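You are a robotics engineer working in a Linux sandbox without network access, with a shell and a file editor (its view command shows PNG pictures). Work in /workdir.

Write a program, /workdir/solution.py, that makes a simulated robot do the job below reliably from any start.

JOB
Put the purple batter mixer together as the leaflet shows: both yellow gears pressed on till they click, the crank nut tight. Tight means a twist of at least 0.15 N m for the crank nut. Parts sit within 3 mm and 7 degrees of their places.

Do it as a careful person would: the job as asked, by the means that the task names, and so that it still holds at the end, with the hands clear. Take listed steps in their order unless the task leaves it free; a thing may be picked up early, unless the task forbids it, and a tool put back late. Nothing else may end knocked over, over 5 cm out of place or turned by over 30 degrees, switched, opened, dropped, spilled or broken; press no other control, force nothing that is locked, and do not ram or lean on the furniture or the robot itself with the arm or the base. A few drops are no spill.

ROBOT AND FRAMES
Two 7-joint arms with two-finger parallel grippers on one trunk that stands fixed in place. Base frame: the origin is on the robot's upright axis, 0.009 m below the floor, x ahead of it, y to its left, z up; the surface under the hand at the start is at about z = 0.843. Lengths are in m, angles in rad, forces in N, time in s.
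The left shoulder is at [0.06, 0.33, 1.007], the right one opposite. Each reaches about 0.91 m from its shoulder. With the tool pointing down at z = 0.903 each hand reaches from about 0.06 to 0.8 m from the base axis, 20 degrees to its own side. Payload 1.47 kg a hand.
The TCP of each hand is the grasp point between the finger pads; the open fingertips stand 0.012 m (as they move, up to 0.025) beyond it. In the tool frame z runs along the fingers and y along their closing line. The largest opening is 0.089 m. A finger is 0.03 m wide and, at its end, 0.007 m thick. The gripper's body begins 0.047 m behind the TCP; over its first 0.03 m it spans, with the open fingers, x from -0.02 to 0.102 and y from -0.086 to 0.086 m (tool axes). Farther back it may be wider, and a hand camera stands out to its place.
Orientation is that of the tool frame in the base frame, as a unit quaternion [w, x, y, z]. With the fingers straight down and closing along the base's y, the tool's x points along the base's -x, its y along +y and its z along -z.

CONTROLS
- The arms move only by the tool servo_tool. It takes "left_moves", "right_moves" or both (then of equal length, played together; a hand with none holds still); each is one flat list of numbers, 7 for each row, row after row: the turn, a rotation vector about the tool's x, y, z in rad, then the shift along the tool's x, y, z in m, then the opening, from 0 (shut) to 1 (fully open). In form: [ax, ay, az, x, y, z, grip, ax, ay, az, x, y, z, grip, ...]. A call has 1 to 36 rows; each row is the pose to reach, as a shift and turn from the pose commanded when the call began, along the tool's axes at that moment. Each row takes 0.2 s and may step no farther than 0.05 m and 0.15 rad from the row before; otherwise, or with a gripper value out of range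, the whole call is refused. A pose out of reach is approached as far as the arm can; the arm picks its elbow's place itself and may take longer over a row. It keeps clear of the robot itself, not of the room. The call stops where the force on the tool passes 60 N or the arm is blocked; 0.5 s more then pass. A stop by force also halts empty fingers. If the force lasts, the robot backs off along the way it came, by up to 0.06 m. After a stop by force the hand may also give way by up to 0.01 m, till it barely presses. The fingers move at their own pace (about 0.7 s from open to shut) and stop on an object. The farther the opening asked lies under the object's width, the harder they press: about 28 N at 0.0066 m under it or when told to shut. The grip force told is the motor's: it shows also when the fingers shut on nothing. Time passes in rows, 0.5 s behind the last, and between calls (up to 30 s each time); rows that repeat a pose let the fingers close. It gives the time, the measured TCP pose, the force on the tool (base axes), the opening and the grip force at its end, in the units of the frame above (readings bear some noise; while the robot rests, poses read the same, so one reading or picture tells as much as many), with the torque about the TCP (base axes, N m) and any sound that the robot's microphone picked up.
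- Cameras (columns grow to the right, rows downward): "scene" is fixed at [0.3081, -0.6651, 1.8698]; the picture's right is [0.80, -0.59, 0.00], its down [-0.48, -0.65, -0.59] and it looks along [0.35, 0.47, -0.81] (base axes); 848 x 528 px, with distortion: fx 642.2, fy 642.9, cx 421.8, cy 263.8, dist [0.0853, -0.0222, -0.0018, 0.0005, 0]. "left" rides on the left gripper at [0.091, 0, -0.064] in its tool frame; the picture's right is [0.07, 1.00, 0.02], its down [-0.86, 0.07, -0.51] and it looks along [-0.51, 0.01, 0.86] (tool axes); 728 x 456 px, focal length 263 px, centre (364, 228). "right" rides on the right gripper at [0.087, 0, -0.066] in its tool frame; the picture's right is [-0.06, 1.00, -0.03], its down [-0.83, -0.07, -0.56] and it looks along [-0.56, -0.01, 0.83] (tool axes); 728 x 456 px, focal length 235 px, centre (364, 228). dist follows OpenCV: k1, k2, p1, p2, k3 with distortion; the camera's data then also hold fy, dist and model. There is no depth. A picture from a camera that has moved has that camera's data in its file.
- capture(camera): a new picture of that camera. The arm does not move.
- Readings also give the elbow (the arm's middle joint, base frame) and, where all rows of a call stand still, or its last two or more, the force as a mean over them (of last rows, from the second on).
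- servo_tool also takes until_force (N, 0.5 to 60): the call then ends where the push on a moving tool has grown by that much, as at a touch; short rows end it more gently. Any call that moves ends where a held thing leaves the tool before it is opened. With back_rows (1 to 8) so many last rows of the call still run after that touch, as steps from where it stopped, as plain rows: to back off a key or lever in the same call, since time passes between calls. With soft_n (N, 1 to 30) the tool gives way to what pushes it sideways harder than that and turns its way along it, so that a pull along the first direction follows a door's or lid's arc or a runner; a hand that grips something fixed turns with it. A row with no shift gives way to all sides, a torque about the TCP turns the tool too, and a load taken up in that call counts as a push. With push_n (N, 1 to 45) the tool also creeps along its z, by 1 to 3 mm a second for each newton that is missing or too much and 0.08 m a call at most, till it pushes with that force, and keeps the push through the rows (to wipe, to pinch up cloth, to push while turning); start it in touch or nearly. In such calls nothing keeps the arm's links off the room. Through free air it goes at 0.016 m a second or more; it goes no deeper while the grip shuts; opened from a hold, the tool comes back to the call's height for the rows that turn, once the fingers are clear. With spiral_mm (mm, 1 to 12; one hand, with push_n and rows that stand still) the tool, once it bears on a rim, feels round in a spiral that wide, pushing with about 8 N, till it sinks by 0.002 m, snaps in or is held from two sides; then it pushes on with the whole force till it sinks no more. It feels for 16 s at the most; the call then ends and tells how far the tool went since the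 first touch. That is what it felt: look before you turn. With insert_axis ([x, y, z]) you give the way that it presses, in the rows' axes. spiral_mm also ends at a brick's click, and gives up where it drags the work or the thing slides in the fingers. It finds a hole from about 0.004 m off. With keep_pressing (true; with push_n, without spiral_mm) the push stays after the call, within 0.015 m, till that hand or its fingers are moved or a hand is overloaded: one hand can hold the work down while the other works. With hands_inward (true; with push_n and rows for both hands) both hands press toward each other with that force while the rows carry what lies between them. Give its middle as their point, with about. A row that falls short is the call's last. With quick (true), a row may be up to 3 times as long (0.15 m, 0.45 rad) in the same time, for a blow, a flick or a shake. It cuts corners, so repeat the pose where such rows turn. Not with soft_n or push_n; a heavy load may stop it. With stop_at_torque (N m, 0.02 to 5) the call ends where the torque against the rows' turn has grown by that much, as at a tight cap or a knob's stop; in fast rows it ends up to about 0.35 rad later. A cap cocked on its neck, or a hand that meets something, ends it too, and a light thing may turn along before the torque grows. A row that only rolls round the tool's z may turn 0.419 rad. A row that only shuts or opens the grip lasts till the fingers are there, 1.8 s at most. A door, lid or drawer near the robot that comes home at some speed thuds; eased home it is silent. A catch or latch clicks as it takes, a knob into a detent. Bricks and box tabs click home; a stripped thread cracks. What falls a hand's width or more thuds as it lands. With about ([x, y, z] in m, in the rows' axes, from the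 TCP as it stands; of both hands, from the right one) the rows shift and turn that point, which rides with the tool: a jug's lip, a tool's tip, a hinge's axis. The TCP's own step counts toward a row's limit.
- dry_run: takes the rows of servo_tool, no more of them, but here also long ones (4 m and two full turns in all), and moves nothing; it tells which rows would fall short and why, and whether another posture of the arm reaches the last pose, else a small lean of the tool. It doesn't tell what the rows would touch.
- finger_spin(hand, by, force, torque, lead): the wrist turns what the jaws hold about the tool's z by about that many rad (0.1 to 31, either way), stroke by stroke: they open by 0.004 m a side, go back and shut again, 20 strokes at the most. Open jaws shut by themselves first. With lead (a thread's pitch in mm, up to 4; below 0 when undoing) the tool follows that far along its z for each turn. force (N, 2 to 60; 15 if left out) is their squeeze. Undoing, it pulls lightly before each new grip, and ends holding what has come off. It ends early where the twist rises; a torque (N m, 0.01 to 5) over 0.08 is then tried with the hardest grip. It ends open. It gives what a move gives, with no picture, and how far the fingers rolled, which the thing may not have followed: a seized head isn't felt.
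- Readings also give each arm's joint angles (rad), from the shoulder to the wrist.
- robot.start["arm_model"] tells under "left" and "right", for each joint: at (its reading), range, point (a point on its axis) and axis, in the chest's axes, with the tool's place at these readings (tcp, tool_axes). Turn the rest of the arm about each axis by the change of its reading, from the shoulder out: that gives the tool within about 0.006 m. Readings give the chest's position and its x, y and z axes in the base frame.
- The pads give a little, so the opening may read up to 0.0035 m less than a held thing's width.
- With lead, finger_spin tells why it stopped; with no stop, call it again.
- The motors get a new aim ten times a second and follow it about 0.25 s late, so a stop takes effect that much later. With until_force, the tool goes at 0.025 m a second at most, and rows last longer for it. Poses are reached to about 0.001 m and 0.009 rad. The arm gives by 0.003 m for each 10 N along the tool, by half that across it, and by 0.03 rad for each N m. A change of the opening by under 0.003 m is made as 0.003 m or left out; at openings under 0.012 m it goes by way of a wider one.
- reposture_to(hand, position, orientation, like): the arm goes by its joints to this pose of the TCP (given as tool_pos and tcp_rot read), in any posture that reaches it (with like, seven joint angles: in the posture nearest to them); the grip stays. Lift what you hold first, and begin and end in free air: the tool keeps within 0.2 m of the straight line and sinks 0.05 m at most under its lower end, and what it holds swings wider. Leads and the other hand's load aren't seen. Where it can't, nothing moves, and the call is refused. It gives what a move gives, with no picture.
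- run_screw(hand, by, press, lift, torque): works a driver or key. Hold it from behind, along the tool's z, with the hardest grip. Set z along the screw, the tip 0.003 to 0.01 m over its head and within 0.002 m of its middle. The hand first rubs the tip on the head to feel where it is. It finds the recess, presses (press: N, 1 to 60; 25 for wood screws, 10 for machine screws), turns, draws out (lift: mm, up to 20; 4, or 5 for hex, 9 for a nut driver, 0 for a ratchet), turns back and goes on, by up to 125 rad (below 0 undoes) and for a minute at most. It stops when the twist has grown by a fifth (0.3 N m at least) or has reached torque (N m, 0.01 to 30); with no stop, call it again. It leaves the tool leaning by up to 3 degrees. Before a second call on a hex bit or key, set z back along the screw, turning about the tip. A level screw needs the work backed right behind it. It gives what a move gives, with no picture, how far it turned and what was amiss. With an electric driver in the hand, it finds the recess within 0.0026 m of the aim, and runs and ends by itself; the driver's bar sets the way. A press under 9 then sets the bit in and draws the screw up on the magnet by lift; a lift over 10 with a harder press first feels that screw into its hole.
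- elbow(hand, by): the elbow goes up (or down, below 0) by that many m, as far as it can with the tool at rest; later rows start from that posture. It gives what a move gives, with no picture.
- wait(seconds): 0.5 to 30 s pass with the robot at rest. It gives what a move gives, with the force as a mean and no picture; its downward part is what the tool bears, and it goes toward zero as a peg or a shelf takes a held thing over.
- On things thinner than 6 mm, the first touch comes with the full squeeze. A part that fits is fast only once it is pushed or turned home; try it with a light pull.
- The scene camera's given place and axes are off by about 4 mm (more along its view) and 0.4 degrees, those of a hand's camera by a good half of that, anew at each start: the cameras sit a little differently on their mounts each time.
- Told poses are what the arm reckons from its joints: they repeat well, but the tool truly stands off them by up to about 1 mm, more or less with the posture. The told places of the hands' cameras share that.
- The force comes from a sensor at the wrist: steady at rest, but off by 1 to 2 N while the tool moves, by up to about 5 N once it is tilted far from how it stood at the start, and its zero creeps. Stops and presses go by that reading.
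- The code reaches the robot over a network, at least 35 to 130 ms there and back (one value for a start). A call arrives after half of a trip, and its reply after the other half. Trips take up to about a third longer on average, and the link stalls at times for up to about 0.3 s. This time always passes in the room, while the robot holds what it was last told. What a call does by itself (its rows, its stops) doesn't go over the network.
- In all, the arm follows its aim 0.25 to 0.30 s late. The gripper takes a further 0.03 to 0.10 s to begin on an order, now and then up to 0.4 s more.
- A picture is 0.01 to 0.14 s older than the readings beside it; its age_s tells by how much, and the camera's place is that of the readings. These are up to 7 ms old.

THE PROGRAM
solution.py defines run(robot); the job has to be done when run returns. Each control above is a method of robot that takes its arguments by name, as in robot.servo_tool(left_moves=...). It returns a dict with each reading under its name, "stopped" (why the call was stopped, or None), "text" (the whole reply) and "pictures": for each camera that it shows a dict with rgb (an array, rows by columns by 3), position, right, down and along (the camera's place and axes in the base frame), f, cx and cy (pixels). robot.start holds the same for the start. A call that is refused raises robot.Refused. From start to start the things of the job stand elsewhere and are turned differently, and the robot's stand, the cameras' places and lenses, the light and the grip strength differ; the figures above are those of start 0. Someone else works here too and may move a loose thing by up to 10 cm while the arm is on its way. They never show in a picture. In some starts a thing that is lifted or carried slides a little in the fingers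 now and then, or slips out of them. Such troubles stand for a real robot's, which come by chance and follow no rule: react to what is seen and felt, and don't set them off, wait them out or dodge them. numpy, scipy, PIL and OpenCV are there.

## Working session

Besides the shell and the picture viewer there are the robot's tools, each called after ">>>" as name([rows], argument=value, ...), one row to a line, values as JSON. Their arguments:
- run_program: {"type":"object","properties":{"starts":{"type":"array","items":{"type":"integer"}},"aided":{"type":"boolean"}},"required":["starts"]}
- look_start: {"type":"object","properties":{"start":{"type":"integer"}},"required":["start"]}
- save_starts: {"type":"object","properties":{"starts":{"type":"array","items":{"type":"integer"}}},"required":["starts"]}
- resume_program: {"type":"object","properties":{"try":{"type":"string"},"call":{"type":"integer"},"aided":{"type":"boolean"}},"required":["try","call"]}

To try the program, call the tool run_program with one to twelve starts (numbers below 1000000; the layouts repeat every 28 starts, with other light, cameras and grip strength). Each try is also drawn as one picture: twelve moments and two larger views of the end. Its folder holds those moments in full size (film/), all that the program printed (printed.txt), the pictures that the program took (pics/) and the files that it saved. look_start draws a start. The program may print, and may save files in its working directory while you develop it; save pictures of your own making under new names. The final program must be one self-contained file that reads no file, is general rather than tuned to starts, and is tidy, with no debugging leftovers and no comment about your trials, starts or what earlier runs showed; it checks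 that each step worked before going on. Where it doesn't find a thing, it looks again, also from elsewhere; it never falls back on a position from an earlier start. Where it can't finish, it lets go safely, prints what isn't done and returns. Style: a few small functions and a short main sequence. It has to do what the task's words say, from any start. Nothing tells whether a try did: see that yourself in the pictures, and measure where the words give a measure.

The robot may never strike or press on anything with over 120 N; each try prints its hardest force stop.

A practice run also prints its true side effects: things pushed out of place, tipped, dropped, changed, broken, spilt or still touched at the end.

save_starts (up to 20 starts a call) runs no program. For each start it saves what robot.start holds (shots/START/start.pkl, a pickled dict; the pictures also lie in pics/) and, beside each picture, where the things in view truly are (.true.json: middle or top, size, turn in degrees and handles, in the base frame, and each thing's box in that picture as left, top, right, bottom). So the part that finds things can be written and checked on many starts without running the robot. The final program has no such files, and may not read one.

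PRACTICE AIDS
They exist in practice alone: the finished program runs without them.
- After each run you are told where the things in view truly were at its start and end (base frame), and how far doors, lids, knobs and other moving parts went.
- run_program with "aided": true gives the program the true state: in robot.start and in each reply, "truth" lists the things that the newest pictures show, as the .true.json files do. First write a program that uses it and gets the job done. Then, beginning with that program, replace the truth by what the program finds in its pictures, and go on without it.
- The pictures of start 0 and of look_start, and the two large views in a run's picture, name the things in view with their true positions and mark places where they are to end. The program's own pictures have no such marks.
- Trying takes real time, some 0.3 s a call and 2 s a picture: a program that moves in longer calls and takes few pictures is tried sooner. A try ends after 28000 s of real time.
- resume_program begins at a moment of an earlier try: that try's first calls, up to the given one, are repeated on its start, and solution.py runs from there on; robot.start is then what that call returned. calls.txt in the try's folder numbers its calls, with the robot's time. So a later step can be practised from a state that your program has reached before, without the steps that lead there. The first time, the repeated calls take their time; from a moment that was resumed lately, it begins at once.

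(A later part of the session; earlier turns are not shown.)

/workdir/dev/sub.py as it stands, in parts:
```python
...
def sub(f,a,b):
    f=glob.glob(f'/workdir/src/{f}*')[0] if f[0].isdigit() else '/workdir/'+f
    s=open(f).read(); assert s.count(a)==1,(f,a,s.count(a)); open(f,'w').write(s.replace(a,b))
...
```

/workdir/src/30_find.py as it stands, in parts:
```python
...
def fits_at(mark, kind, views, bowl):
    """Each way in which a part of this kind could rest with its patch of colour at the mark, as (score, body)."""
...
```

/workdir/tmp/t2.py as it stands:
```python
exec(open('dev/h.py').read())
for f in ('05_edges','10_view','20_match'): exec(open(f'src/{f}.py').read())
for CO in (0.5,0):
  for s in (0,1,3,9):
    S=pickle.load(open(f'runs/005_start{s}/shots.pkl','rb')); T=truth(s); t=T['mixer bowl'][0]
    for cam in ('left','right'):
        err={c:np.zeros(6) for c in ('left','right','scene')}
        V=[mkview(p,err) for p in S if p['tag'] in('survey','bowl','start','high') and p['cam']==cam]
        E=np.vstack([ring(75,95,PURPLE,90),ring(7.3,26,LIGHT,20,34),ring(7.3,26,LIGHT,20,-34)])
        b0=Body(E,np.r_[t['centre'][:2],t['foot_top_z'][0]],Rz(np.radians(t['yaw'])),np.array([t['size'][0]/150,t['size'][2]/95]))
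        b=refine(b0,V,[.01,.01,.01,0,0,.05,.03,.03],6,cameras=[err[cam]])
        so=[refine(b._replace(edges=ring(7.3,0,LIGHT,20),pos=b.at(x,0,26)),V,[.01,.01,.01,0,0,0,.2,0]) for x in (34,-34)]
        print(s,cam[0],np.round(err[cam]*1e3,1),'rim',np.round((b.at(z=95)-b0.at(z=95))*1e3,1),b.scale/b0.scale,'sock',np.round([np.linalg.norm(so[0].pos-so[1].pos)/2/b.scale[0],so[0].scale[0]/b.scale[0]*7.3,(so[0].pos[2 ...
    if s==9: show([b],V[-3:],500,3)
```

```bash
cd /workdir && cat src/70_work.py; cat dev/x_drop.py; cat dev/t2.py; cat dev/hook.py
```

```text
# ---------------------------------------------------------------- handling parts

PROBES = np.vstack([np.zeros((1, 3)), ring(1.3, 0, count=6)[:, :3], ring(2.7, 0, count=10)[:, :3]]) / 1000
SEATED = 0.003      # a part is home within this height of its seat
SNUG, TIGHT = 0.11, 0.22        # twists on the nut, in N m: where it has come down, and where it is left
PITCH, NOTCH = 1.25, 0.012      # the thread's pitch in the outlines' units, and the turn from one pose of a stroke to the next


def bringing(hand, goals):
    """The hand's poses that bring its load to each of the goals."""
    return carried(hand.pose[None], hand.load, goals)[:, 0]


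def check_grip(hand, views):
    """Sees whether the part has slid in the fingers; the last of the views is from where the hand is now."""
    views, basis = [copy.copy(view) for view in views], turned(hand.pose[3])
    for view in views:
        view.data = views[-1].data
    slid = search(hand.load, views, grid(0, span(0.001, 0.001), span(0.009, 0.001) - 0.011), basis=basis)
    kept, slid = (refine(part, views, GRIP_DOUBT, basis=basis) for part in (hand.load, slid))
    hand.load = slid if support(slid, views) > support(kept, views) + 0.08 else kept
    if support(hand.load, views) < 0.22 and hand.held.kind is not GEAR:     # the fingers hide most of a small gear
        raise Trouble(f"the {hand.held.kind.name} has turned in the fingers")


def pick_up(bench, plan):
    """Takes the part as planned; tells False, with nothing taken, if it has moved or something is in the fingers' way."""
    hand, hover = plan.hand, plan.part.bulk[:, 2].max() + 0.04
    lookout = np.r_[plan.grip[:2], hover + 0.01, plan.grip[3], np.clip(plan.grip[4], 0, 0.8), 0]
    part = bench.track_part(plan.part, bench.glance(hand, lookout))
    poses, widths = grips(part, bench.table)
    changes = np.abs(wrap(poses - plan.grip)) @ (10, 10, 10, 1, 1, 1)
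    if changes.min() > 0.3 or part.axes[:, 2] @ plan.part.axes[:, 2] < 0.9:
        return False
    grip, width = poses[changes.argmin()], widths[changes.argmin()]
    hand.jaws(width + PLAY)
    bench.go(hand, np.r_[grip[:2], hover, grip[3:]])
    if hand.touch(grip, 5) and hand.pos[2] > grip[2] + 0.003:
        bench.note_obstacle(hand.pos + box([0], np.multiply((1, -1), hand.width / 2 + 0.005), [TIP]) @ hand.axes.T)
        hand.move(np.r_[grip[:2], hover, grip[3:]], 0.008)
        return False
    hand.jaws(0)
    if hand.width < 0.003 or plan.rest is None and abs(hand.width + 0.001 - width) > 0.004:
        raise Trouble(f"the fingers didn't get the {part.kind.name}")
    hand.load = part
    bench.replace(part)
    if not bench.step.entered(part, bench.mixer):
        hand.move(raised(hand.aim, 0.04), 0.008)
    return True


def let_go(hand):
    """Opens the jaws a little and draws them up till they are clear of the part."""
    top = hand.load.bulk[:, 2].max()
    hand.jaws(hand.width + 0.014)
    hand.move(np.r_[hand.aim[:2], top + 0.04, hand.aim[3:]], 0.008)


def set_down(bench, hand, pose):
    """Lowers the held part onto the table, from a pose over a free spot."""
    air = (pose[:3] + hand.held.bulk @ tool_axes(pose).T)[:, 2].min() - bench.table
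    bench.go(hand, raised(pose, 0.05 - air))
    hand.touch(raised(pose, -0.01 - air))
    bench.loose.append(hand.load)
    let_go(hand)


def fetch(bench, step):
    """Gets the step's part into a hand that can fit it, by way of the table if it has to be turned or passed on."""
    for _ in range(8):
        parts = [part for part in bench.loose if part.kind is step.kind]
        if not parts:
            raise Trouble(f"the {step.kind.name} isn't to be seen")
        parts = [part for part in parts if bench.mixer.covers(part.mark)] or parts
        plan = min((bench.plan(part, step) for part in parts), key=lambda p: p.cost)
        if plan.cost >= BARRED:
            raise Trouble(f"no hand can get at the {step.kind.name}")
        if pick_up(bench, plan):
            if plan.rest is None:
                return plan.hand
            set_down(bench, plan.hand, plan.rest)
    raise Trouble(f"the {step.kind.name} doesn't come to lie so that it can be fitted")


def clear_way(bench):
    """Moves to a free spot each part that the growing mixer would put out of reach."""
    for count, step in list(enumerate(STEPS))[len(bench.done):]:
        for part in [part for part in bench.loose if part.kind is step.kind]:
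            later = copy.copy(bench)
            later.done, later.loose = STEPS[:count], [part]
            cost = later.plan(part, step).cost
            if cost > BARRED / 3:
                plan = bench.plan(part, step, direct=False)
                if plan.cost < min(cost - 2 * RELAY, BARRED) and pick_up(bench, plan):
                    set_down(bench, plan.hand, plan.rest)


def line_up(bench, hand, step):
    """Brings the held part over its seat, by a fresh look at both; gives the pose in which it will be seated."""
    for _ in range(3):
        poses = bringing(hand, step.goals(bench.mixer))
        choice = bench.costs(bench.room(), hand, poses, hand.width).argmin()
        top = max(body.bulk[:, 2].max() for body in bench.bodies()[:len(bench.done) + 1])
        lift = top + 0.015 - step.goal(bench.mixer).pos[2]
        views = bench.glance(hand, raised(poses[choice], lift), 0.13 if step.kind is LID else 0.05)
        if bench.track_mixer([view.hiding(views[-1].project(hand.load.bulk)) for view in views]) < 0.01:
            break
    check_grip(hand, views)
    return bringing(hand, step.goals(bench.mixer))[choice]


def lower(bench, hand, step, pose):
    """Lowers the held part onto its shaft by feel; where it meets a rim, tries again a little aside."""
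    depth = (step.entry - step.seat) * bench.mixer.scale[1]
    bench.go(hand, raised(pose, depth + 0.01))
    for offset in PROBES:
        aside = pose + np.r_[offset, 0, 0, 0]
        hand.move(raised(aside, depth), 0.004)
        hand.touch(raised(aside, -0.006))
        if step.entered(hand.load, bench.mixer):
            return
    raise Trouble(f"the {step.kind.name} doesn't find its way in")


def turning(hand, turns):
    """The hand's poses that turn its load about its own upright by each of the angles."""
    return carried(hand.aim[None], hand.load, spun(hand.load, turns))[:, 0]


def push_home(bench, hand, step):
    """Presses the part onto its seat, rocking it till its teeth or flats meet."""
    for rock in (0, 0.05, 0.15, 0.3):
        hand.press(step.force, turning(hand, rock * np.sin(np.linspace(0, 2 * np.pi, 16)) * (step.kind is not LID)))
        hand.press(1)
        if step.gap(hand.load, bench.mixer) < SEATED:
            return
    raise Trouble(f"the {step.kind.name} doesn't go home")


def snap_on(bench, hand, step):
    """Presses the gear harder and harder till it clicks; one that is down already has clicked before."""
    clicks = hand.clicks
    for force in (*np.linspace(12, step.force, 7), step.force):
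        if hand.press(force) or hand.clicks > clicks:
            break
    hand.press(1)
    if hand.clicks == clicks and (force < step.force or step.gap(hand.load, bench.mixer) > SEATED):
        raise Trouble("the gear doesn't click")


def stroke(bench, hand):
    """The poses of the longest free clockwise stroke round the held nut, and where among them the hand is now."""
    arc = turning(hand, -span(6, NOTCH))
    cost, middle = bench.room().cost(hand, arc, hand.width + 0.012), len(arc) // 2
    stretch = np.cumsum(cost > cost[middle] + 6)
    free = np.flatnonzero(stretch == stretch[middle])[1:]
    if len(free) * NOTCH < 0.8:
        raise Trouble("there is no room to turn the nut")
    return arc[free], middle - free[0]


def reach_back(hand, arc, height):
    """Takes the nut anew at the start of the stroke."""
    held = hand.held
    hand.press(1)
    hand.jaws(hand.width + 0.012)
    arc[:, 2] = height
    for rows in np.array_split(arc[::10][::-1], len(arc) // 300 + 1):
        hand.play(rows)
    hand.zero()
    hand.jaws(0)
    hand.held = held


def screw_on(bench, hand, step):
    """Runs the nut down till it is snug; then tightens it bit by bit, under a push that keeps the mixer from turning."""
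    (arc, at), gap = stroke(bench, hand), step.gap(hand.load, bench.mixer)
    seat, snug, sunk = hand.pos[2] - gap, False, False
    while gap > -0.006:
        if at > len(arc) - 12 or sunk:
            reach_back(hand, arc[:at + 1], seat + max(gap, 0))
            at = 0
        for force in np.arange(step.force if snug else 10, hand.force[2] + 3, -8)[::-1]:
            hand.press(force)
        arc[:, 2], before, pace = hand.aim[2], at, 10 if gap > 0.002 else 4
        if snug:
            arc[:, :2] += GIVE * hand.force[:2]
            stopped = hand.play(arc[[at + 1] + [at + 2] * 4], stop_at_torque=1)
        else:
            stopped = hand.play(arc[at + pace::pace][:30], stop_at_torque=np.clip(SNUG - hand.twist, 0.04, SNUG))
        at = np.abs(wrap(arc[:, 3] - hand.aim[3])).argmin()
        gap -= max(at - before, 10) * NOTCH / (2 * np.pi) * PITCH * bench.mixer.scale[1]
        sunk = hand.pos[2] < seat - 0.005       # the fingers may then rub on the crank
        if snug and hand.twist > TIGHT and not sunk:
            if gap > SEATED:
                raise Trouble("the nut jams before it is down")
            print(f"The nut holds a twist of {hand.twist:.2f} N m.")
            hand.play(turning(hand, [2 * NOTCH]), stop_at_torque=1)
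            hand.press(1)
            return
        snug = "torque" in str(stopped) or hand.twist > SNUG / (1 + snug)
    raise Trouble("the nut doesn't get tight")


def square_up(bench, hand):
    """Lets go of the tight nut; if the lid has turned in the bowl, turns it back by the nut, without any push."""
    for _ in range(3):
        pose, held = hand.aim, hand.held
        let_go(hand)
        over = hand.aim
        moved = bench.track_mixer(bench.glance(hand, over))
        if not 0.04 < abs(bench.skew) < 0.25 or moved > 0.006:
            return
        bench.go(hand, over)
        if hand.touch(pose):
            return
        hand.jaws(0)
        hand.held = held
        hand.play(turning(hand, np.linspace(0, -bench.skew, 8)))
    let_go(hand)


def fit(bench, step):
    hand = fetch(bench, step)
    if not step.entered(hand.load, bench.mixer):
        lower(bench, hand, step, line_up(bench, hand, step))
    finish = snap_on if step.kind is GEAR else screw_on if step.kind is NUT else push_home
    finish(bench, hand, step)
    bench.done.append(step)
    square_up(bench, hand) if step.kind is NUT else let_go(hand)


def clear_hands(bench):
    """Leaves a held part on its shaft or puts it down, and takes both hands out of the way."""
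    for hand in sorted(bench.hands, key=lambda h: h.pos[2]):
        if hand.held and not bench.step.entered(hand.load, bench.mixer):
            hand.move(raised(hand.aim, 0.06), until_force=10)
            poses = bringing(hand, bench.rests(hand.load))
            set_down(bench, hand, poses[bench.costs(bench.room(), hand, poses, hand.width).argmin()])
        elif hand.pos[2] < bench.table + 0.25:
            hand.jaws(hand.width + 0.014)
            hand.move(raised(hand.aim, 0.06), until_force=10)
        bench.park(hand)


def run(robot):
    bench = Bench(robot)
    for _ in range(10):
        try:
            if bench.bare is not None:
                clear_hands(bench)
            bench.survey()
            clear_way(bench)
            for step in STEPS[len(bench.done):]:
                fit(bench, step)
            break
        except (Trouble, robot.Refused) as trouble:
            print(f"Looking again, since {trouble}.")
    with contextlib.suppress(Trouble, robot.Refused):
        clear_hands(bench)
    missing = [step.kind.name for step in STEPS[len(bench.done):]]
    print("Not fitted: " + ", ".join(missing) if missing else "The mixer is put together.")


_line_up = line_up
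def line_up(bench, hand, step, dropped=[]):
    """dev only: lets parts fall over the mixer, to practise getting them back"""
    pose = _line_up(bench, hand, step)
    if len(bench.done) not in dropped and len(bench.done) in DROP:
        dropped.append(len(bench.done))
        rng = np.random.default_rng(int(hand.pos[0] * 1e4))
        hand.move(hand.aim + np.r_[rng.uniform(-0.02, 0.02, 2), 0.005, 0, 0, 0])
        hand.jaws(hand.width + 0.01)
        raise Trouble("it was dropped for practice")
    return pose
DROP = (0, 1, 3, 5)
# finder test on the sweeps of logged runs: t2.py KINDS run[:first]...
exec(open('/workdir/dev/o.py').read())
for a in sys.argv[2:]:
    run,*k=a.split(':'); k=int(k[0]) if k else 5
    Vn,F,C,B=replay(run); V=[Vn(n) for n in range(k,k+12)]; bowl=[f for f in F if f[0]=='mixer'][0][1]
    T=sum(truth(int(run.split('start')[1])%28).values(),[]); known=[bowl]
    for kind in sys.argv[1].split(','):
        kind=eval(kind); t0=time.time()
        for b in find_parts(kind,V,known,(0.22,-.7),(1.02,.7),2 if kind is BEATER or kind is GEAR else 1):
            near=sorted((v for v in V if v.shows(b.mark)), key=lambda v: -v.pixels(1, b.mark))[:5]
            print(a,kind.name,r(b.mark,0),'tilt %.0f'%np.degrees(b.tilt),r(err(b,T)[0]),'%.2f'%support(b,near),'%.0fs'%(time.time()-t0)); known.append(b)


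# ---- development hooks
import pickle, time, traceback, os
LOG, SHOTS, FITS, TRUTH = open('log.txt', 'w'), [], [], [[]]
NAMES={'beater':'wire beater','lid':'mixer lid','small gear':'small gear','drive gear':'drive gear','crank':'mixer crank','crank nut':'crank nut','bowl':'mixer bowl'}
MID={'beater':(0,0,59),'lid':(0,0,35),'small gear':(0,0,10),'drive gear':(0,0,20),'crank':(27.4,0,18),'crank nut':(0,0,8),'bowl':(0,0,47.5)}
def log(*a): print(*a, file=LOG, flush=True)
def r(x, n=1, k=1000): return np.round(np.asarray(x, float) * k, n).tolist()
def off(b):
    c = b.at(*MID[b.kind.name]); ts = [t for t in TRUTH[0] if t['name'] == NAMES[b.kind.name]]
    s = f'{b.kind.name} at {r(c, 0)} yaw {np.degrees(b.yaw):.0f} tilt {np.degrees(b.tilt):.0f}'
    if not ts: return s
    t = min(ts, key=lambda t: np.linalg.norm(c - t['centre']))
    return s + f' ERR {r(c - t["centre"])} true yaw {t["yaw"]} tilt {t["tilt"]}'
def wrapped(owner, name, after=None, before=None):
    get, put = (owner.__getitem__, owner.__setitem__) if isinstance(owner, dict) else (lambda n: getattr(owner, n), lambda n, v: setattr(owner, n, v))
    f = get(name)
    def g(*a, **k):
        if before: before(*a, **k)
        out = f(*a, **k)
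        if after: after(out, *a, **k)
        return out
    put(name, g)
CALLS = [0]
def _read(_, s, rep):
    if rep.get('truth'): TRUTH[0] = rep['truth']
    extra = [l[:150] for l in rep['text'].split('\n') if not l.startswith(('left_', 'right_', 'chest', 't:', 'truth')) and 'joints allow' not in l and 'icture' not in l]
    log('   .', CALLS[0], rep.get('t'), s.side[0], r(s.pos), r(s.pose[3:], 3, 1), 'F', rep[s.side + '_ft_force'], 'T', rep[s.side + '_wrist_torque'], 'w', r(s.width), 'q', r(rep[s.side + '_joint angles'], 1, 1), 'e', rep[s.side + '_elbow'][2], extra or '')
def _view(_, s, picture, error, table, hidden=()):
    s.n = len(SHOTS); SHOTS.append((picture, error, table, hidden))
def draw(tag, bodies, views, size=300):
    for v in views:
        px = np.vstack([outline(b, v)[0][outline(b, v)[1].any(1)] for b in bodies] + [v.project(bodies[0].mark[None])])
        c = (px.min(0) + px.max(0)) / 2; h = min(400, np.ptp(px, axis=0).max() / 2 + 15); k = size / 2 / h
        im = cv2.warpAffine(v.data['rgb'][:, :, ::-1], np.array([[k, 0, size / 2 - k * c[0]], [0, k, size / 2 - k * c[1]]]), (size, size), flags=cv2.INTER_CUBIC)
        im = np.clip(im * (215 / max(60, np.percentile(im, 99.5))), 0, 255).astype(np.uint8)
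        for q in (px - c) * k + size / 2: cv2.circle(im, (int(round(q[0])), int(round(q[1]))), 1, (0, 0, 255), -1)
        cv2.putText(im, f'{tag} #{v.n}', (3, 14), 0, 0.5, (255, 255, 0), 2)
        os.makedirs('fits', exist_ok=True); cv2.imwrite(f'fits/{v.n:03d}.png', im)
    FITS.append((tag, [(b.kind.name, b.pos, b.axes, b.scale) for b in bodies], [v.n for v in views], TRUTH[0]))
G, LAST = globals(), {}
wrapped(Hand, 'read', _read); wrapped(View, '__init__', _view)
wrapped(Hand, 'look', lambda v, *a: LAST.update(view=v))
wrapped(Trouble, '__init__', lambda _, s, *a: log('TROUBLE', CALLS[0], *a))
wrapped(Bench, 'calibrate', lambda _, s, V, felt=0: log('calibrated', r(felt), off(s.mixer), r(s.mixer.scale, 3), [r(h.error) for h in s.hands]))
wrapped(Bench, 'take_stock', lambda _, s, V: ([log('stock', off(b), '%.2f' % support(b, V)) for b in s.loose], LAST.update(clutter=s.clutter, bare=s.bare)))
wrapped(Bench, 'plan', None)
wrapped(G, 'pick_up', None, lambda b, p: log('plan', CALLS[0], p.part.kind.name, '%.1f' % p.cost, p.hand.side, r(p.grip, 2, 1), '' if p.rest is None else r(p.rest, 2, 1)))
wrapped(Bench, 'track_part', lambda b, s, part, V: (draw('part', [b], V), log('part', [v.n for v in V], off(b), 'moved', r(b.mark - part.mark), '%.2f' % support(b, V))))
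wrapped(Bench, 'track_mixer', lambda d, s, V: (draw('mixer', [s.mixer], V[:3]), log('mixer', [v.n for v in V], off(s.mixer), 'moved', r(d), 'skew %.1f' % np.degrees(s.skew), '%.2f' % support(s.mixer, V))))
wrapped(G, 'check_grip', lambda _, h, V: (draw('held', [h.load], [LAST['view']]), log('held', LAST['view'].n, off(h.load), 'slid', r(h.held.mark - LAST['held'].mark), r(Rotation.from_matrix(h.held.axes @ LAST['held'].axes.T).as_rotvec()), '%.2f' % support(h.load, [LAST['view']]))), lambda h, V: LAST.update(held=h.held))
for _n in ('lower', 'push_home', 'snap_on', 'screw_on'):
    wrapped(G, _n, lambda _, b, h, s, *a, n=_n: log(n, CALLS[0], r(h.load.pos - s.goal(b.mixer).pos)))
class Counted:
    def __init__(s, robot): s.robot = robot
    def __getattr__(s, n):
        f = getattr(s.robot, n)
        if n in ('start', 'Refused'): return f
        def g(**k):
            CALLS[0] += 1
            try: return f(**k)
            except s.robot.Refused as e: log('REFUSED', n, str(e)[:300]); raise
        return g
_run = run
def run(robot):
    t0 = time.process_time()
    try: _run(Counted(robot))
    except Exception: log(traceback.format_exc()); raise
    finally:
        pickle.dump((SHOTS, FITS, LAST.get('clutter'), LAST.get('bare')), open('views.pkl', 'wb')); log('cpu', time.process_time() - t0)
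```

```bash
cd /workdir && cat dev/o.py dev/b.sh dev/sub.py; python3 dev/t2.py LID,BEATER 028_start25
```

```text
# offline replay helpers
import sys; sys.path[:0]=['/workdir/dev']
exec(open('/workdir/dev/h.py').read())
for f in sorted(glob.glob('/workdir/src/*.py')): exec(open(f).read())
KINDS={k.name:k for k in (BOWL,BEATER,LID,GEAR,DRIVE,CRANK,NUT)}
NAMES={'beater':'wire beater','lid':'mixer lid','small gear':'small gear','drive gear':'drive gear','crank':'mixer crank','crank nut':'crank nut','bowl':'mixer bowl'}
MID={'beater':(0,0,59),'lid':(0,0,35),'small gear':(0,0,10),'drive gear':(0,0,20),'crank':(27.4,0,18),'crank nut':(0,0,8),'bowl':(0,0,47.5)}
def r(x, n=1, k=1000): return np.round(np.asarray(x, float) * k, n).tolist()
def replay(run):
    S,F,C,B=pickle.load(open(f'/workdir/runs/{run}/views.pkl','rb'))
    return (lambda n: View(*S[n])),[(tag,Body(KINDS[b[0][0]],*b[0][1:]),ns,T) for tag,b,ns,T in F],C,B
def err(b,T):
    c=b.at(*MID[b.kind.name]); ts=[t for t in T if t['name']==NAMES[b.kind.name]]
    if not ts: return np.full(3,np.nan),np.nan
    t=min(ts,key=lambda t:np.linalg.norm(c-t['centre'])); return c-t['centre'],np.degrees(b.tilt)-t['tilt']
class FakeRobot:
    def __init__(s,n): s.start=pickle.load(open(f'/workdir/shots/{n%28}/start.pkl','rb'))
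def mkbench(run,ndone,first=None,mi=-1):
    Vn,F,C,B=replay(run); b=Bench(FakeRobot(int(run.split('start')[1]))); b.mixer=[f for f in F if f[0]=='mixer'][mi][1]._replace(kind=BOWL)
    b.table=b.mixer.pos[2]; b.done=STEPS[:ndone]; b.clutter,b.bare=C,B
    if first is not None: b.take_stock([Vn(n) for n in range(first,first+12)])
    return b
#!/bin/bash
cd /workdir; cat src/*.py "$@" dev/hook.py > solution.py; python3 -m py_compile solution.py
import glob
def sub(f,a,b):
    f=glob.glob(f'/workdir/src/{f}*')[0] if f[0].isdigit() else '/workdir/'+f
    s=open(f).read(); assert s.count(a)==1,(f,a,s.count(a)); open(f,'w').write(s.replace(a,b))
def between(f,a,z,b):
    f=glob.glob(f'/workdir/src/{f}*')[0] if f[0].isdigit() else '/workdir/'+f
    s=open(f).read(); assert s.count(a)==1,(f,a,s.count(a)); i=s.index(a); j=s.index(z,i+1) if z else len(s); open(f,'w').write(s[:i]+b+s[j:])
028_start25 lid [525.0, -392.0, 713.0] tilt 0 [0.4, 0.7, 1.3] 0.76 1s
028_start25 beater [602.0, -368.0, 708.0] tilt 104 [20.1, -452.0, -12.9] 0.12 2s
028_start25 beater [454.0, -354.0, 710.0] tilt 106 [-119.7, -438.3, -9.9] 0.20 2s
```

```bash
cd /workdir && PYTHONPATH=dev python3 -c "
from sub import *
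sub('30','*fits_at(mark, kind, seen, bowl)]','*fits_at(mark, kind, views, bowl)]')
" && ls runs | tail -30 && (python3 dev/t2.py LID,BEATER,GEAR,DRIVE,CRANK,NUT 028_start25 028_start6 027_start12 028_start1 > tmp/a.txt &  python3 dev/t2.py LID,BEATER,GEAR,DRIVE,CRANK,NUT 028_start14 024_start19 024_start21 027_start8 > tmp/b.txt; wait; cat tmp/a.txt tmp/b.txt)
```

```text
013_start15
014_start15
015_start3
016_start15
017_start15
017_start8
018_start8
019_start3
020_start10
020_start8
021_start0
021_start10
021_start15
021_start8
022_start8
023_start8
024_start12
024_start15
024_start19
024_start21
025_start15
026_start15
027_start12
027_start8
028_start1
028_start14
028_start2
028_start24
028_start25
028_start6
028_start25 lid [525.0, -392.0, 713.0] tilt 0 [0.4, 0.7, 1.3] 0.76 1s
028_start25 beater [590.0, 92.0, 726.0] tilt 78 [-1.0, 0.8, -0.4] 0.61 22s
028_start25 beater [424.0, 122.0, 713.0] tilt 102 [-0.8, 0.6, -0.2] 0.52 22s
028_start25 small gear [543.0, 227.0, 708.0] tilt 0 [-1.0, 0.1, 0.2] 0.77 2s
028_start25 small gear [744.0, -117.0, 708.0] tilt 0 [-0.3, 0.8, 0.4] 0.81 2s
028_start25 drive gear [460.0, 302.0, 709.0] tilt 0 [-0.8, 0.3, -1.0] 0.62 1s
028_start25 crank [730.0, -277.0, 720.0] tilt 0 [-0.3, 0.8, -0.6] 0.81 1s
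028_start25 crank nut [779.0, 135.0, 707.0] tilt 0 [-0.9, 1.5, -1.2] 0.92 1s
028_start6 lid [432.0, -284.0, 758.0] tilt 0 [-0.3, 0.5, 0.8] 0.61 1s
028_start6 beater [554.0, 79.0, 754.0] tilt 98 [0.4, -0.8, -1.2] 0.61 25s
028_start6 beater [606.0, -44.0, 754.0] tilt 101 [0.1, -0.9, -0.0] 0.53 25s
028_start6 small gear [573.0, -282.0, 754.0] tilt 0 [-0.2, -0.8, 0.5] 0.71 2s
028_start6 small gear [668.0, 179.0, 752.0] tilt 0 [1.0, -0.5, -1.2] 0.67 2s
028_start6 drive gear [744.0, 160.0, 754.0] tilt 0 [0.6, -0.8, -1.0] 0.56 10s
028_start6 crank [660.0, -267.0, 767.0] tilt 0 [-0.1, -0.4, -0.5] 0.82 1s
028_start6 crank nut [774.0, -115.0, 752.0] tilt 0 [0.5, -0.6, -0.0] 0.90 1s
027_start12 lid [585.0, -322.0, 756.0] tilt 0 [0.4, 0.6, 2.0] 0.68 1s
027_start12 beater [596.0, -3.0, 753.0] tilt 102 [-0.4, 0.6, -0.6] 0.51 24s
027_start12 beater [769.0, 56.0, 754.0] tilt 104 [-0.1, 0.3, 1.2] 0.54 24s
027_start12 small gear [457.0, -159.0, 750.0] tilt 0 [-0.4, 0.2, -0.2] 0.75 2s
027_start12 small gear [929.0, -331.0, 750.0] tilt 0 [0.1, 0.3, 0.1] 0.69 2s
027_start12 drive gear [768.0, 229.0, 752.0] tilt 0 [0.1, 0.7, 0.5] 0.62 1s
027_start12 crank [530.0, -133.0, 763.0] tilt 0 [-0.1, 0.4, 0.4] 0.84 1s
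027_start12 crank nut [606.0, 278.0, 749.0] tilt 0 [-0.3, 0.6, -0.1] 0.88 1s
028_start1 lid [577.0, -320.0, 795.0] tilt 0 [-0.6, 0.3, 1.7] 0.76 1s
028_start1 beater [627.0, 261.0, 854.0] tilt 0 [-0.1, -0.4, 0.6] 0.68 5s
028_start1 beater [787.0, 191.0, 854.0] tilt 0 [-0.1, 0.4, 0.9] 0.68 5s
028_start1 small gear [659.0, -83.0, 790.0] tilt 0 [-0.3, -0.3, 0.1] 0.71 2s
028_start1 small gear [514.0, 31.0, 791.0] tilt 0 [0.0, 0.2, 0.6] 0.76 2s
028_start1 drive gear [534.0, 161.0, 792.0] tilt 0 [0.1, -0.4, 0.7] 0.70 1s
028_start1 crank [764.0, -253.0, 803.0] tilt 0 [-0.3, 0.3, 0.3] 0.85 1s
028_start1 crank nut [924.0, -292.0, 789.0] tilt 0 [0.2, 0.3, 0.3] 0.91 1s
028_start14 lid [622.0, -163.0, 711.0] tilt 0 [0.8, 0.2, 1.8] 0.74 1s
028_start14 beater [503.0, 252.0, 709.0] tilt 102 [1.1, 0.7, 1.2] 0.62 3s
028_start14 beater [597.0, 369.0, 711.0] tilt 103 [0.2, 0.8, 2.7] 0.62 3s
028_start14 small gear [613.0, -51.0, 708.0] tilt 0 [1.0, 0.4, 1.5] 0.80 2s
028_start14 small gear [599.0, -355.0, 706.0] tilt 0 [1.9, -0.2, 0.2] 0.76 2s
028_start14 drive gear [837.0, -336.0, 707.0] tilt 0 [2.0, -1.1, 0.2] 0.58 2s
028_start14 crank [689.0, 129.0, 719.0] tilt 0 [0.4, 0.2, 1.1] 0.88 1s
028_start14 crank nut [675.0, 55.0, 707.0] tilt 0 [0.5, 0.5, 1.8] 0.90 1s
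024_start19 lid [552.0, -194.0, 718.0] tilt 0 [-0.0, -0.1, -1.0] 0.68 1s
024_start19 beater [548.0, 345.0, 716.0] tilt 100 [0.9, -0.6, -2.6] 0.54 26s
024_start19 beater [739.0, 241.0, 723.0] tilt 94 [-21.5, -10.6, 1.1] 0.45 26s
024_start19 small gear [379.0, 253.0, 715.0] tilt 0 [0.3, -0.7, -0.2] 0.70 2s
024_start19 small gear [644.0, 69.0, 714.0] tilt 0 [1.5, -1.3, -0.8] 0.65 2s
024_start19 drive gear [709.0, -66.0, 717.0] tilt 0 [0.4, -1.0, 0.6] 0.62 1s
024_start19 crank [629.0, 181.0, 725.0] tilt 0 [0.3, -1.0, -1.2] 0.74 1s
024_start19 crank nut [815.0, -81.0, 715.0] tilt 0 [-0.5, -0.4, 1.1] 0.84 1s
024_start21 lid [465.0, -202.0, 861.0] tilt 0 [0.1, -0.2, 2.4] 0.72 1s
024_start21 beater [551.0, 371.0, 928.0] tilt 0 [-0.1, 0.9, -2.0] 0.73 6s
024_start21 beater [673.0, 335.0, 917.0] tilt 0 [1.1, 0.2, -1.7] 0.71 6s
024_start21 small gear [438.0, -41.0, 855.0] tilt 0 [0.2, -0.7, 0.7] 0.79 2s
024_start21 small gear [457.0, 124.0, 854.0] tilt 0 [0.8, 0.3, -0.2] 0.77 2s
024_start21 drive gear [665.0, 211.0, 854.0] tilt 0 [0.5, 0.6, -0.6] 0.60 1s
024_start21 crank [744.0, 50.0, 866.0] tilt 0 [0.6, -0.1, -0.6] 0.85 1s
024_start21 crank nut [726.0, -328.0, 855.0] tilt 0 [0.1, 0.5, 1.7] 0.90 1s
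027_start8 lid [488.0, -164.0, 734.0] tilt 0 [0.3, 0.8, 1.5] 0.77 1s
027_start8 beater [603.0, 393.0, 730.0] tilt 102 [0.0, -0.7, -0.4] 0.73 4s
027_start8 beater [738.0, 301.0, 730.0] tilt 99 [-0.1, 0.3, -1.0] 0.70 4s
027_start8 small gear [693.0, -280.0, 729.0] tilt 0 [-0.0, 0.7, 0.8] 0.72 2s
027_start8 small gear [436.0, 103.0, 728.0] tilt 0 [-0.1, -0.0, 0.3] 0.80 2s
027_start8 drive gear [714.0, 109.0, 729.0] tilt 0 [-0.2, -0.5, 0.3] 0.67 1s
027_start8 crank [455.0, 250.0, 740.0] tilt 0 [0.6, -0.9, 0.2] 0.90 1s
027_start8 crank nut [485.0, 207.0, 727.0] tilt 0 [-0.5, -0.6, 0.4] 0.92 1s
```

```bash
cd /workdir && sed -i 's/^DROP = .*/import os\nDROP = (0, 1, 3, 5) if os.getcwd().endswith(("start9", "start20")) else ()/' dev/x_drop.py && bash dev/b.sh dev/x_drop.py
```

```text
(no output)
```

>>> run_program(starts=[24,6,14,9,20,16], aided=true)

```text
start 24: the program crashed; ended at 109 s after 86 calls; force stops 0; side effects: none; picture: runs/029_start24/film.png
truly, at the start (base frame, m): mixer bowl middle [0.595, -0.208, 0.729], turned -105.0 degrees; wire beater middle [0.489, -0.028, 0.701], turned 169.0 degrees; wire beater middle [0.52, 0.027, 0.701], turned 172.0 degrees; mixer lid middle [0.452, -0.417, 0.718], turned -79.0 degrees; drive gear middle [0.611, 0.134, 0.705], turned 57.0 degrees; mixer crank middle [0.607, -0.368, 0.704], turned -33.0 degrees; small gear middle [0.586, -0.438, 0.697], turned 5.0 degrees; small gear middle [0.384, 0.046, 0.697], turned 11.0 degrees; crank nut middle [0.727, -0.045, 0.695], turned -60.0 degrees; coffee crock middle [0.507, 0.318, 0.769], turned -99.0 degrees; beater holder middle [0.607, 0.02, 0.701], turned -93.0 degrees; flour cup middle [0.356, -0.575, 0.735], turned -82.0 degrees
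truly, at the end (base frame, m): mixer bowl middle [0.595, -0.208, 0.729], turned -105.0 degrees; wire beater middle [0.489, -0.028, 0.701], turned 169.0 degrees; wire beater middle [0.52, 0.027, 0.701], turned 172.0 degrees; mixer lid middle [0.452, -0.417, 0.718], turned -79.0 degrees; drive gear middle [0.611, 0.134, 0.705], turned 57.0 degrees; mixer crank middle [0.607, -0.368, 0.704], turned -33.0 degrees; small gear middle [0.586, -0.438, 0.697], turned 5.0 degrees; small gear middle [0.384, 0.046, 0.697], turned 11.0 degrees; crank nut middle [0.727, -0.045, 0.695], turned -60.0 degrees; flour cup middle [0.356, -0.575, 0.735], turned -82.0 degrees
Looking again, since the right hand didn't get to its pose.
Looking again, since the right hand didn't get to its pose.
Looking again, since the right hand didn't get to its pose.
Looking again, since the right hand didn't get to its pose.
Looking again, since the right hand didn't get to its pose.
Looking again, since the right hand didn't get to its pose.
Looking again, since the right hand didn't get to its pose.
Looking again, since the left hand didn't get to its pose.
Looking again, since the left hand didn't get to its pose.
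Looking again, since the left hand didn't get to its pose.
Traceback (most recent call last):
  File "solution.py", line 1455, in run
    try: _run(Counted(robot))
         ~~~~^^^^^^^^^^^^^^^^
  File "solution.py", line 1370, in run
    clear_hands(bench)
    ~~~~~~~~~~~^^^^^^^
  File "solution.py", line 1353, in clear_hands
    bench.park(hand)
    ~~~~~~~~~~^^^^^^
  File "solution.py", line 927, in park
    self.go(hand, np.array([PARK[0], PARK[1] * hand.sign, self.table + 0.32, 0, 0, 0]))
    ~~~~~~~^^^^^^^^^^^^^^^^^^^^^^^^^^^^^^^^^^^^^^^^^^^^^^^^^^^^^^^^^^^^^^^^^^^^^^^^^^^^
  File "solution.py", line 892, in go
    room, routes = self.room(), []
                   ~~~~~~~~~^^
  File "solution.py", line 879, in room
    return Room(self.table, self.clutter, self.bodies(without))
  File "solution.py", line 554, in __init__
    np.maximum.at(known, cells(body.bulk), body.bulk[:, 2] - table)
                               ^^^^^^^^^
AttributeError: 'NoneType' object has no attribute 'bulk'

start 6: the program crashed; ended at 95 s after 78 calls; force stops 0; side effects: none; picture: runs/029_start6/film.png
truly, at the start (base frame, m): mixer bowl middle [0.633, -0.132, 0.793], turned 73.0 degrees; wire beater middle [0.54, 0.086, 0.757], turned -114.0 degrees; wire beater middle [0.615, -0.031, 0.757], turned 143.0 degrees; mixer lid middle [0.432, -0.284, 0.78], turned -100.0 degrees; drive gear middle [0.743, 0.161, 0.765], turned 29.0 degrees; mixer crank middle [0.674, -0.289, 0.763], turned 121.0 degrees; small gear middle [0.573, -0.281, 0.754], turned -38.0 degrees; small gear middle [0.667, 0.179, 0.754], turned 9.0 degrees; crank nut middle [0.774, -0.114, 0.752], turned -79.0 degrees; beater holder middle [0.612, 0.092, 0.76], turned -79.0 degrees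; stoneware beaker middle [0.573, -0.422, 0.79], turned 169.0 degrees; coffee crock middle [0.775, 0.348, 0.823], turned -153.0 degrees
truly, at the end (base frame, m): mixer bowl middle [0.633, -0.132, 0.793], turned 73.0 degrees; wire beater middle [0.54, 0.086, 0.757], turned -114.0 degrees; wire beater middle [0.615, -0.031, 0.757], turned 143.0 degrees; mixer lid middle [0.432, -0.284, 0.78], turned -100.0 degrees; drive gear middle [0.743, 0.161, 0.765], turned 29.0 degrees; mixer crank middle [0.674, -0.289, 0.763], turned 121.0 degrees; small gear middle [0.573, -0.281, 0.754], turned -38.0 degrees; small gear middle [0.667, 0.179, 0.754], turned 9.0 degrees; crank nut middle [0.774, -0.114, 0.752], turned -79.0 degrees; stoneware beaker middle [0.573, -0.422, 0.79], turned 169.0 degrees
Looking again, since the right hand didn't get to its pose.
Looking again, since the right hand didn't get to its pose.
Looking again, since the right hand didn't get to its pose.
Looking again, since the right hand didn't get to its pose.
Looking again, since the right hand didn't get to its pose.
Looking again, since the right hand didn't get to its pose.
Looking again, since the left hand didn't get to its pose.
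Looking again, since the left hand didn't get to its pose.
Looking again, since the left hand didn't get to its pose.
Looking again, since the left hand didn't get to its pose.
Traceback (most recent call last):
  File "solution.py", line 1455, in run
    try: _run(Counted(robot))
         ~~~~^^^^^^^^^^^^^^^^
  File "solution.py", line 1370, in run
    clear_hands(bench)
    ~~~~~~~~~~~^^^^^^^
  File "solution.py", line 1353, in clear_hands
    bench.park(hand)
    ~~~~~~~~~~^^^^^^
  File "solution.py", line 927, in park
    self.go(hand, np.array([PARK[0], PARK[1] * hand.sign, self.table + 0.32, 0, 0, 0]))
    ~~~~~~~^^^^^^^^^^^^^^^^^^^^^^^^^^^^^^^^^^^^^^^^^^^^^^^^^^^^^^^^^^^^^^^^^^^^^^^^^^^^
  File "solution.py", line 892, in go
    room, routes = self.room(), []
                   ~~~~~~~~~^^
  File "solution.py", line 879, in room
    return Room(self.table, self.clutter, self.bodies(without))
  File "solution.py", line 554, in __init__
    np.maximum.at(known, cells(body.bulk), body.bulk[:, 2] - table)
                               ^^^^^^^^^
AttributeError: 'NoneType' object has no attribute 'bulk'

start 14: the program crashed; ended at 98 s after 78 calls; force stops 0; side effects: none; picture: runs/029_start14/film.png
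truly, at the start (base frame, m): mixer bowl middle [0.493, -0.02, 0.74], turned -144.0 degrees; wire beater middle [0.585, 0.364, 0.711], turned 110.0 degrees; wire beater middle [0.495, 0.262, 0.711], turned 32.0 degrees; mixer lid middle [0.621, -0.163, 0.729], turned -98.0 degrees; drive gear middle [0.835, -0.335, 0.716], turned -103.0 degrees; mixer crank middle [0.692, 0.155, 0.714], turned -98.0 degrees; small gear middle [0.612, -0.051, 0.707], turned -128.0 degrees; small gear middle [0.597, -0.355, 0.707], turned -22.0 degrees; crank nut middle [0.674, 0.054, 0.705], turned -43.0 degrees; beater holder middle [0.637, 0.215, 0.711], turned -120.0 degrees
truly, at the end (base frame, m): mixer bowl middle [0.493, -0.02, 0.74], turned -144.0 degrees; wire beater middle [0.585, 0.364, 0.711], turned 110.0 degrees; wire beater middle [0.495, 0.262, 0.711], turned 32.0 degrees; mixer lid middle [0.621, -0.163, 0.729], turned -98.0 degrees; drive gear middle [0.835, -0.335, 0.716], turned -103.0 degrees; mixer crank middle [0.692, 0.155, 0.714], turned -98.0 degrees; small gear middle [0.612, -0.051, 0.707], turned -128.0 degrees; small gear middle [0.597, -0.355, 0.707], turned -22.0 degrees; crank nut middle [0.674, 0.054, 0.705], turned -43.0 degrees
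Looking again, since the right hand didn't get to its pose.
Looking again, since the right hand didn't get to its pose.
Looking again, since the right hand didn't get to its pose.
Looking again, since the right hand didn't get to its pose.
Looking again, since the right hand didn't get to its pose.
Looking again, since the right hand didn't get to its pose.
Looking again, since the left hand didn't get to its pose.
Looking again, since the left hand didn't get to its pose.
Looking again, since the left hand didn't get to its pose.
Looking again, since the left hand didn't get to its pose.
Traceback (most recent call last):
  File "solution.py", line 1455, in run
    try: _run(Counted(robot))
         ~~~~^^^^^^^^^^^^^^^^
  File "solution.py", line 1370, in run
    clear_hands(bench)
    ~~~~~~~~~~~^^^^^^^
  File "solution.py", line 1353, in clear_hands
    bench.park(hand)
    ~~~~~~~~~~^^^^^^
  File "solution.py", line 927, in park
    self.go(hand, np.array([PARK[0], PARK[1] * hand.sign, self.table + 0.32, 0, 0, 0]))
    ~~~~~~~^^^^^^^^^^^^^^^^^^^^^^^^^^^^^^^^^^^^^^^^^^^^^^^^^^^^^^^^^^^^^^^^^^^^^^^^^^^^
  File "solution.py", line 892, in go
    room, routes = self.room(), []
                   ~~~~~~~~~^^
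  File "solution.py", line 879, in room
    return Room(self.table, self.clutter, self.bodies(without))
  File "solution.py", line 554, in __init__
    np.maximum.at(known, cells(body.bulk), body.bulk[:, 2] - table)
                               ^^^^^^^^^
AttributeError: 'NoneType' object has no attribute 'bulk'

start 9: the program crashed; ended at 85 s after 74 calls; force stops 0; side effects: none; picture: runs/029_start9/film.png
truly, at the start (base frame, m): mixer bowl middle [0.53, -0.043, 0.825], turned -7.0 degrees; wire beater middle [0.785, -0.041, 0.836], turned -31.0 degrees; wire beater middle [0.816, 0.055, 0.836], turned -121.0 degrees; mixer lid middle [0.557, -0.228, 0.813], turned -178.0 degrees; drive gear middle [0.612, 0.307, 0.798], turned 102.0 degrees; mixer crank middle [0.675, -0.442, 0.797], turned -55.0 degrees; small gear middle [0.522, 0.17, 0.789], turned 121.0 degrees; small gear middle [0.704, -0.184, 0.789], turned -64.0 degrees; crank nut middle [0.515, 0.221, 0.787], turned 7.0 degrees; beater holder middle [0.615, 0.15, 0.794], turned -138.0 degrees
truly, at the end (base frame, m): mixer bowl middle [0.53, -0.043, 0.825], turned -7.0 degrees; wire beater middle [0.785, -0.041, 0.836], turned -31.0 degrees; wire beater middle [0.816, 0.055, 0.836], turned -121.0 degrees; mixer lid middle [0.557, -0.228, 0.813], turned -178.0 degrees; drive gear middle [0.612, 0.307, 0.798], turned 102.0 degrees; mixer crank middle [0.675, -0.442, 0.797], turned -55.0 degrees; small gear middle [0.522, 0.17, 0.789], turned 121.0 degrees; small gear middle [0.704, -0.184, 0.789], turned -64.0 degrees; crank nut middle [0.515, 0.221, 0.787], turned 7.0 degrees
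Looking again, since the right hand didn't get to its pose.
Looking again, since the right hand didn't get to its pose.
Looking again, since the right hand didn't get to its pose.
Looking again, since the right hand didn't get to its pose.
Looking again, since the left hand didn't get to its pose.
Looking again, since the left hand didn't get to its pose.
Looking again, since the left hand didn't get to its pose.
Looking again, since the left hand didn't get to its pose.
Looking again, since the left hand didn't get to its pose.
Looking again, since the left hand didn't get to its pose.
Traceback (most recent call last):
  File "solution.py", line 1455, in run
    try: _run(Counted(robot))
         ~~~~^^^^^^^^^^^^^^^^
  File "solution.py", line 1370, in run
    clear_hands(bench)
    ~~~~~~~~~~~^^^^^^^
  File "solution.py", line 1353, in clear_hands
    bench.park(hand)
    ~~~~~~~~~~^^^^^^
  File "solution.py", line 927, in park
    self.go(hand, np.array([PARK[0], PARK[1] * hand.sign, self.table + 0.32, 0, 0, 0]))
    ~~~~~~~^^^^^^^^^^^^^^^^^^^^^^^^^^^^^^^^^^^^^^^^^^^^^^^^^^^^^^^^^^^^^^^^^^^^^^^^^^^^
  File "solution.py", line 892, in go
    room, routes = self.room(), []
                   ~~~~~~~~~^^
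  File "solution.py", line 879, in room
    return Room(self.table, self.clutter, self.bodies(without))
  File "solution.py", line 554, in __init__
    np.maximum.at(known, cells(body.bulk), body.bulk[:, 2] - table)
                               ^^^^^^^^^
AttributeError: 'NoneType' object has no attribute 'bulk'

start 20: the program crashed; ended at 102 s after 81 calls; force stops 0; side effects: none; picture: runs/029_start20/film.png
truly, at the start (base frame, m): mixer bowl middle [0.386, -0.046, 0.699], turned 150.0 degrees; wire beater middle [0.728, 0.102, 0.667], turned 121.0 degrees; wire beater middle [0.577, 0.252, 0.667], turned -85.0 degrees; mixer lid middle [0.596, -0.287, 0.687], turned -85.0 degrees; drive gear middle [0.681, -0.043, 0.673], turned 48.0 degrees; mixer crank middle [0.438, 0.117, 0.671], turned -65.0 degrees; small gear middle [0.688, -0.171, 0.664], turned 112.0 degrees; small gear middle [0.69, 0.149, 0.664], turned -64.0 degrees; crank nut middle [0.729, 0.229, 0.662], turned 117.0 degrees; beater holder middle [0.577, 0.138, 0.668], turned -137.0 degrees; preserving jar middle [0.424, -0.445, 0.728], turned -112.0 degrees
truly, at the end (base frame, m): mixer bowl middle [0.386, -0.046, 0.699], turned 150.0 degrees; wire beater middle [0.728, 0.102, 0.667], turned 121.0 degrees; wire beater middle [0.577, 0.252, 0.667], turned -85.0 degrees; mixer lid middle [0.596, -0.287, 0.687], turned -85.0 degrees; drive gear middle [0.681, -0.043, 0.673], turned 48.0 degrees; mixer crank middle [0.438, 0.117, 0.671], turned -65.0 degrees; small gear middle [0.688, -0.171, 0.664], turned 112.0 degrees; small gear middle [0.69, 0.149, 0.664], turned -64.0 degrees; crank nut middle [0.729, 0.229, 0.662], turned 117.0 degrees; preserving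 jar middle [0.424, -0.445, 0.728], turned -112.0 degrees
Looking again, since the right hand didn't get to its pose.
Looking again, since the right hand didn't get to its pose.
Looking again, since the right hand didn't get to its pose.
Looking again, since the right hand didn't get to its pose.
Looking again, since the right hand didn't get to its pose.
Looking again, since the right hand didn't get to its pose.
Looking again, since the right hand didn't get to its pose.
Looking again, since the left hand didn't get to its pose.
Looking again, since the left hand didn't get to its pose.
Looking again, since the left hand didn't get to its pose.
Traceback (most recent call last):
  File "solution.py", line 1455, in run
    try: _run(Counted(robot))
         ~~~~^^^^^^^^^^^^^^^^
  File "solution.py", line 1370, in run
    clear_hands(bench)
    ~~~~~~~~~~~^^^^^^^
  File "solution.py", line 1353, in clear_hands
    bench.park(hand)
    ~~~~~~~~~~^^^^^^
  File "solution.py", line 927, in park
    self.go(hand, np.array([PARK[0], PARK[1] * hand.sign, self.table + 0.32, 0, 0, 0]))
    ~~~~~~~^^^^^^^^^^^^^^^^^^^^^^^^^^^^^^^^^^^^^^^^^^^^^^^^^^^^^^^^^^^^^^^^^^^^^^^^^^^^
  File "solution.py", line 892, in go
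    room, routes = self.room(), []
                   ~~~~~~~~~^^
  File "solution.py", line 879, in room
    return Room(self.table, self.clutter, self.bodies(without))
  File "solution.py", line 554, in __init__
    np.maximum.at(known, cells(body.bulk), body.bulk[:, 2] - table)
                               ^^^^^^^^^
AttributeError: 'NoneType' object has no attribute 'bulk'

start 16: the program crashed; ended at 104 s after 80 calls; force stops 0; side effects: none; picture: runs/029_start16/film.png
truly, at the start (base frame, m): mixer bowl middle [0.38, 0.176, 0.704], turned -170.0 degrees; wire beater middle [0.595, 0.498, 0.674], turned 97.0 degrees; wire beater middle [0.512, 0.25, 0.674], turned -88.0 degrees; mixer lid middle [0.386, -0.116, 0.692], turned 38.0 degrees; drive gear middle [0.342, 0.343, 0.678], turned -71.0 degrees; mixer crank middle [0.646, 0.039, 0.676], turned 102.0 degrees; small gear middle [0.409, 0.321, 0.668], turned -109.0 degrees; small gear middle [0.359, 0.054, 0.668], turned -23.0 degrees; crank nut middle [0.512, 0.05, 0.666], turned -93.0 degrees; beater holder middle [0.51, 0.395, 0.673], turned -77.0 degrees; tall jar middle [0.623, -0.133, 0.75], turned -109.0 degrees; flour cup middle [0.633, 0.367, 0.711], turned 142.0 degrees
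truly, at the end (base frame, m): mixer bowl middle [0.38, 0.176, 0.704], turned -170.0 degrees; wire beater middle [0.595, 0.498, 0.674], turned 97.0 degrees; wire beater middle [0.512, 0.25, 0.674], turned -88.0 degrees; mixer lid middle [0.386, -0.116, 0.692], turned 38.0 degrees; drive gear middle [0.342, 0.343, 0.678], turned -71.0 degrees; mixer crank middle [0.646, 0.039, 0.676], turned 102.0 degrees; small gear middle [0.409, 0.321, 0.668], turned -109.0 degrees; small gear middle [0.359, 0.054, 0.668], turned -23.0 degrees; crank nut middle [0.512, 0.05, 0.666], turned -93.0 degrees; tall jar middle [0.623, -0.133, 0.75], turned -109.0 degrees
Looking again, since the right hand didn't get to its pose.
Looking again, since the right hand didn't get to its pose.
Looking again, since the right hand didn't get to its pose.
Looking again, since the right hand didn't get to its pose.
Looking again, since the right hand didn't get to its pose.
Looking again, since the right hand didn't get to its pose.
Looking again, since the left hand didn't get to its pose.
Looking again, since the left hand didn't get to its pose.
Looking again, since the left hand didn't get to its pose.
Looking again, since the right hand didn't get to its pose.
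Traceback (most recent call last):
  File "solution.py", line 1455, in run
    try: _run(Counted(robot))
         ~~~~^^^^^^^^^^^^^^^^
  File "solution.py", line 1370, in run
    clear_hands(bench)
    ~~~~~~~~~~~^^^^^^^
  File "solution.py", line 1353, in clear_hands
    bench.park(hand)
    ~~~~~~~~~~^^^^^^
  File "solution.py", line 927, in park
    self.go(hand, np.array([PARK[0], PARK[1] * hand.sign, self.table + 0.32, 0, 0, 0]))
    ~~~~~~~^^^^^^^^^^^^^^^^^^^^^^^^^^^^^^^^^^^^^^^^^^^^^^^^^^^^^^^^^^^^^^^^^^^^^^^^^^^^
  File "solution.py", line 892, in go
    room, routes = self.room(), []
                   ~~~~~~~~~^^
  File "solution.py", line 879, in room
    return Room(self.table, self.clutter, self.bodies(without))
  File "solution.py", line 554, in __init__
    np.maximum.at(known, cells(body.bulk), body.bulk[:, 2] - table)
                               ^^^^^^^^^
AttributeError: 'NoneType' object has no attribute 'bulk'
```

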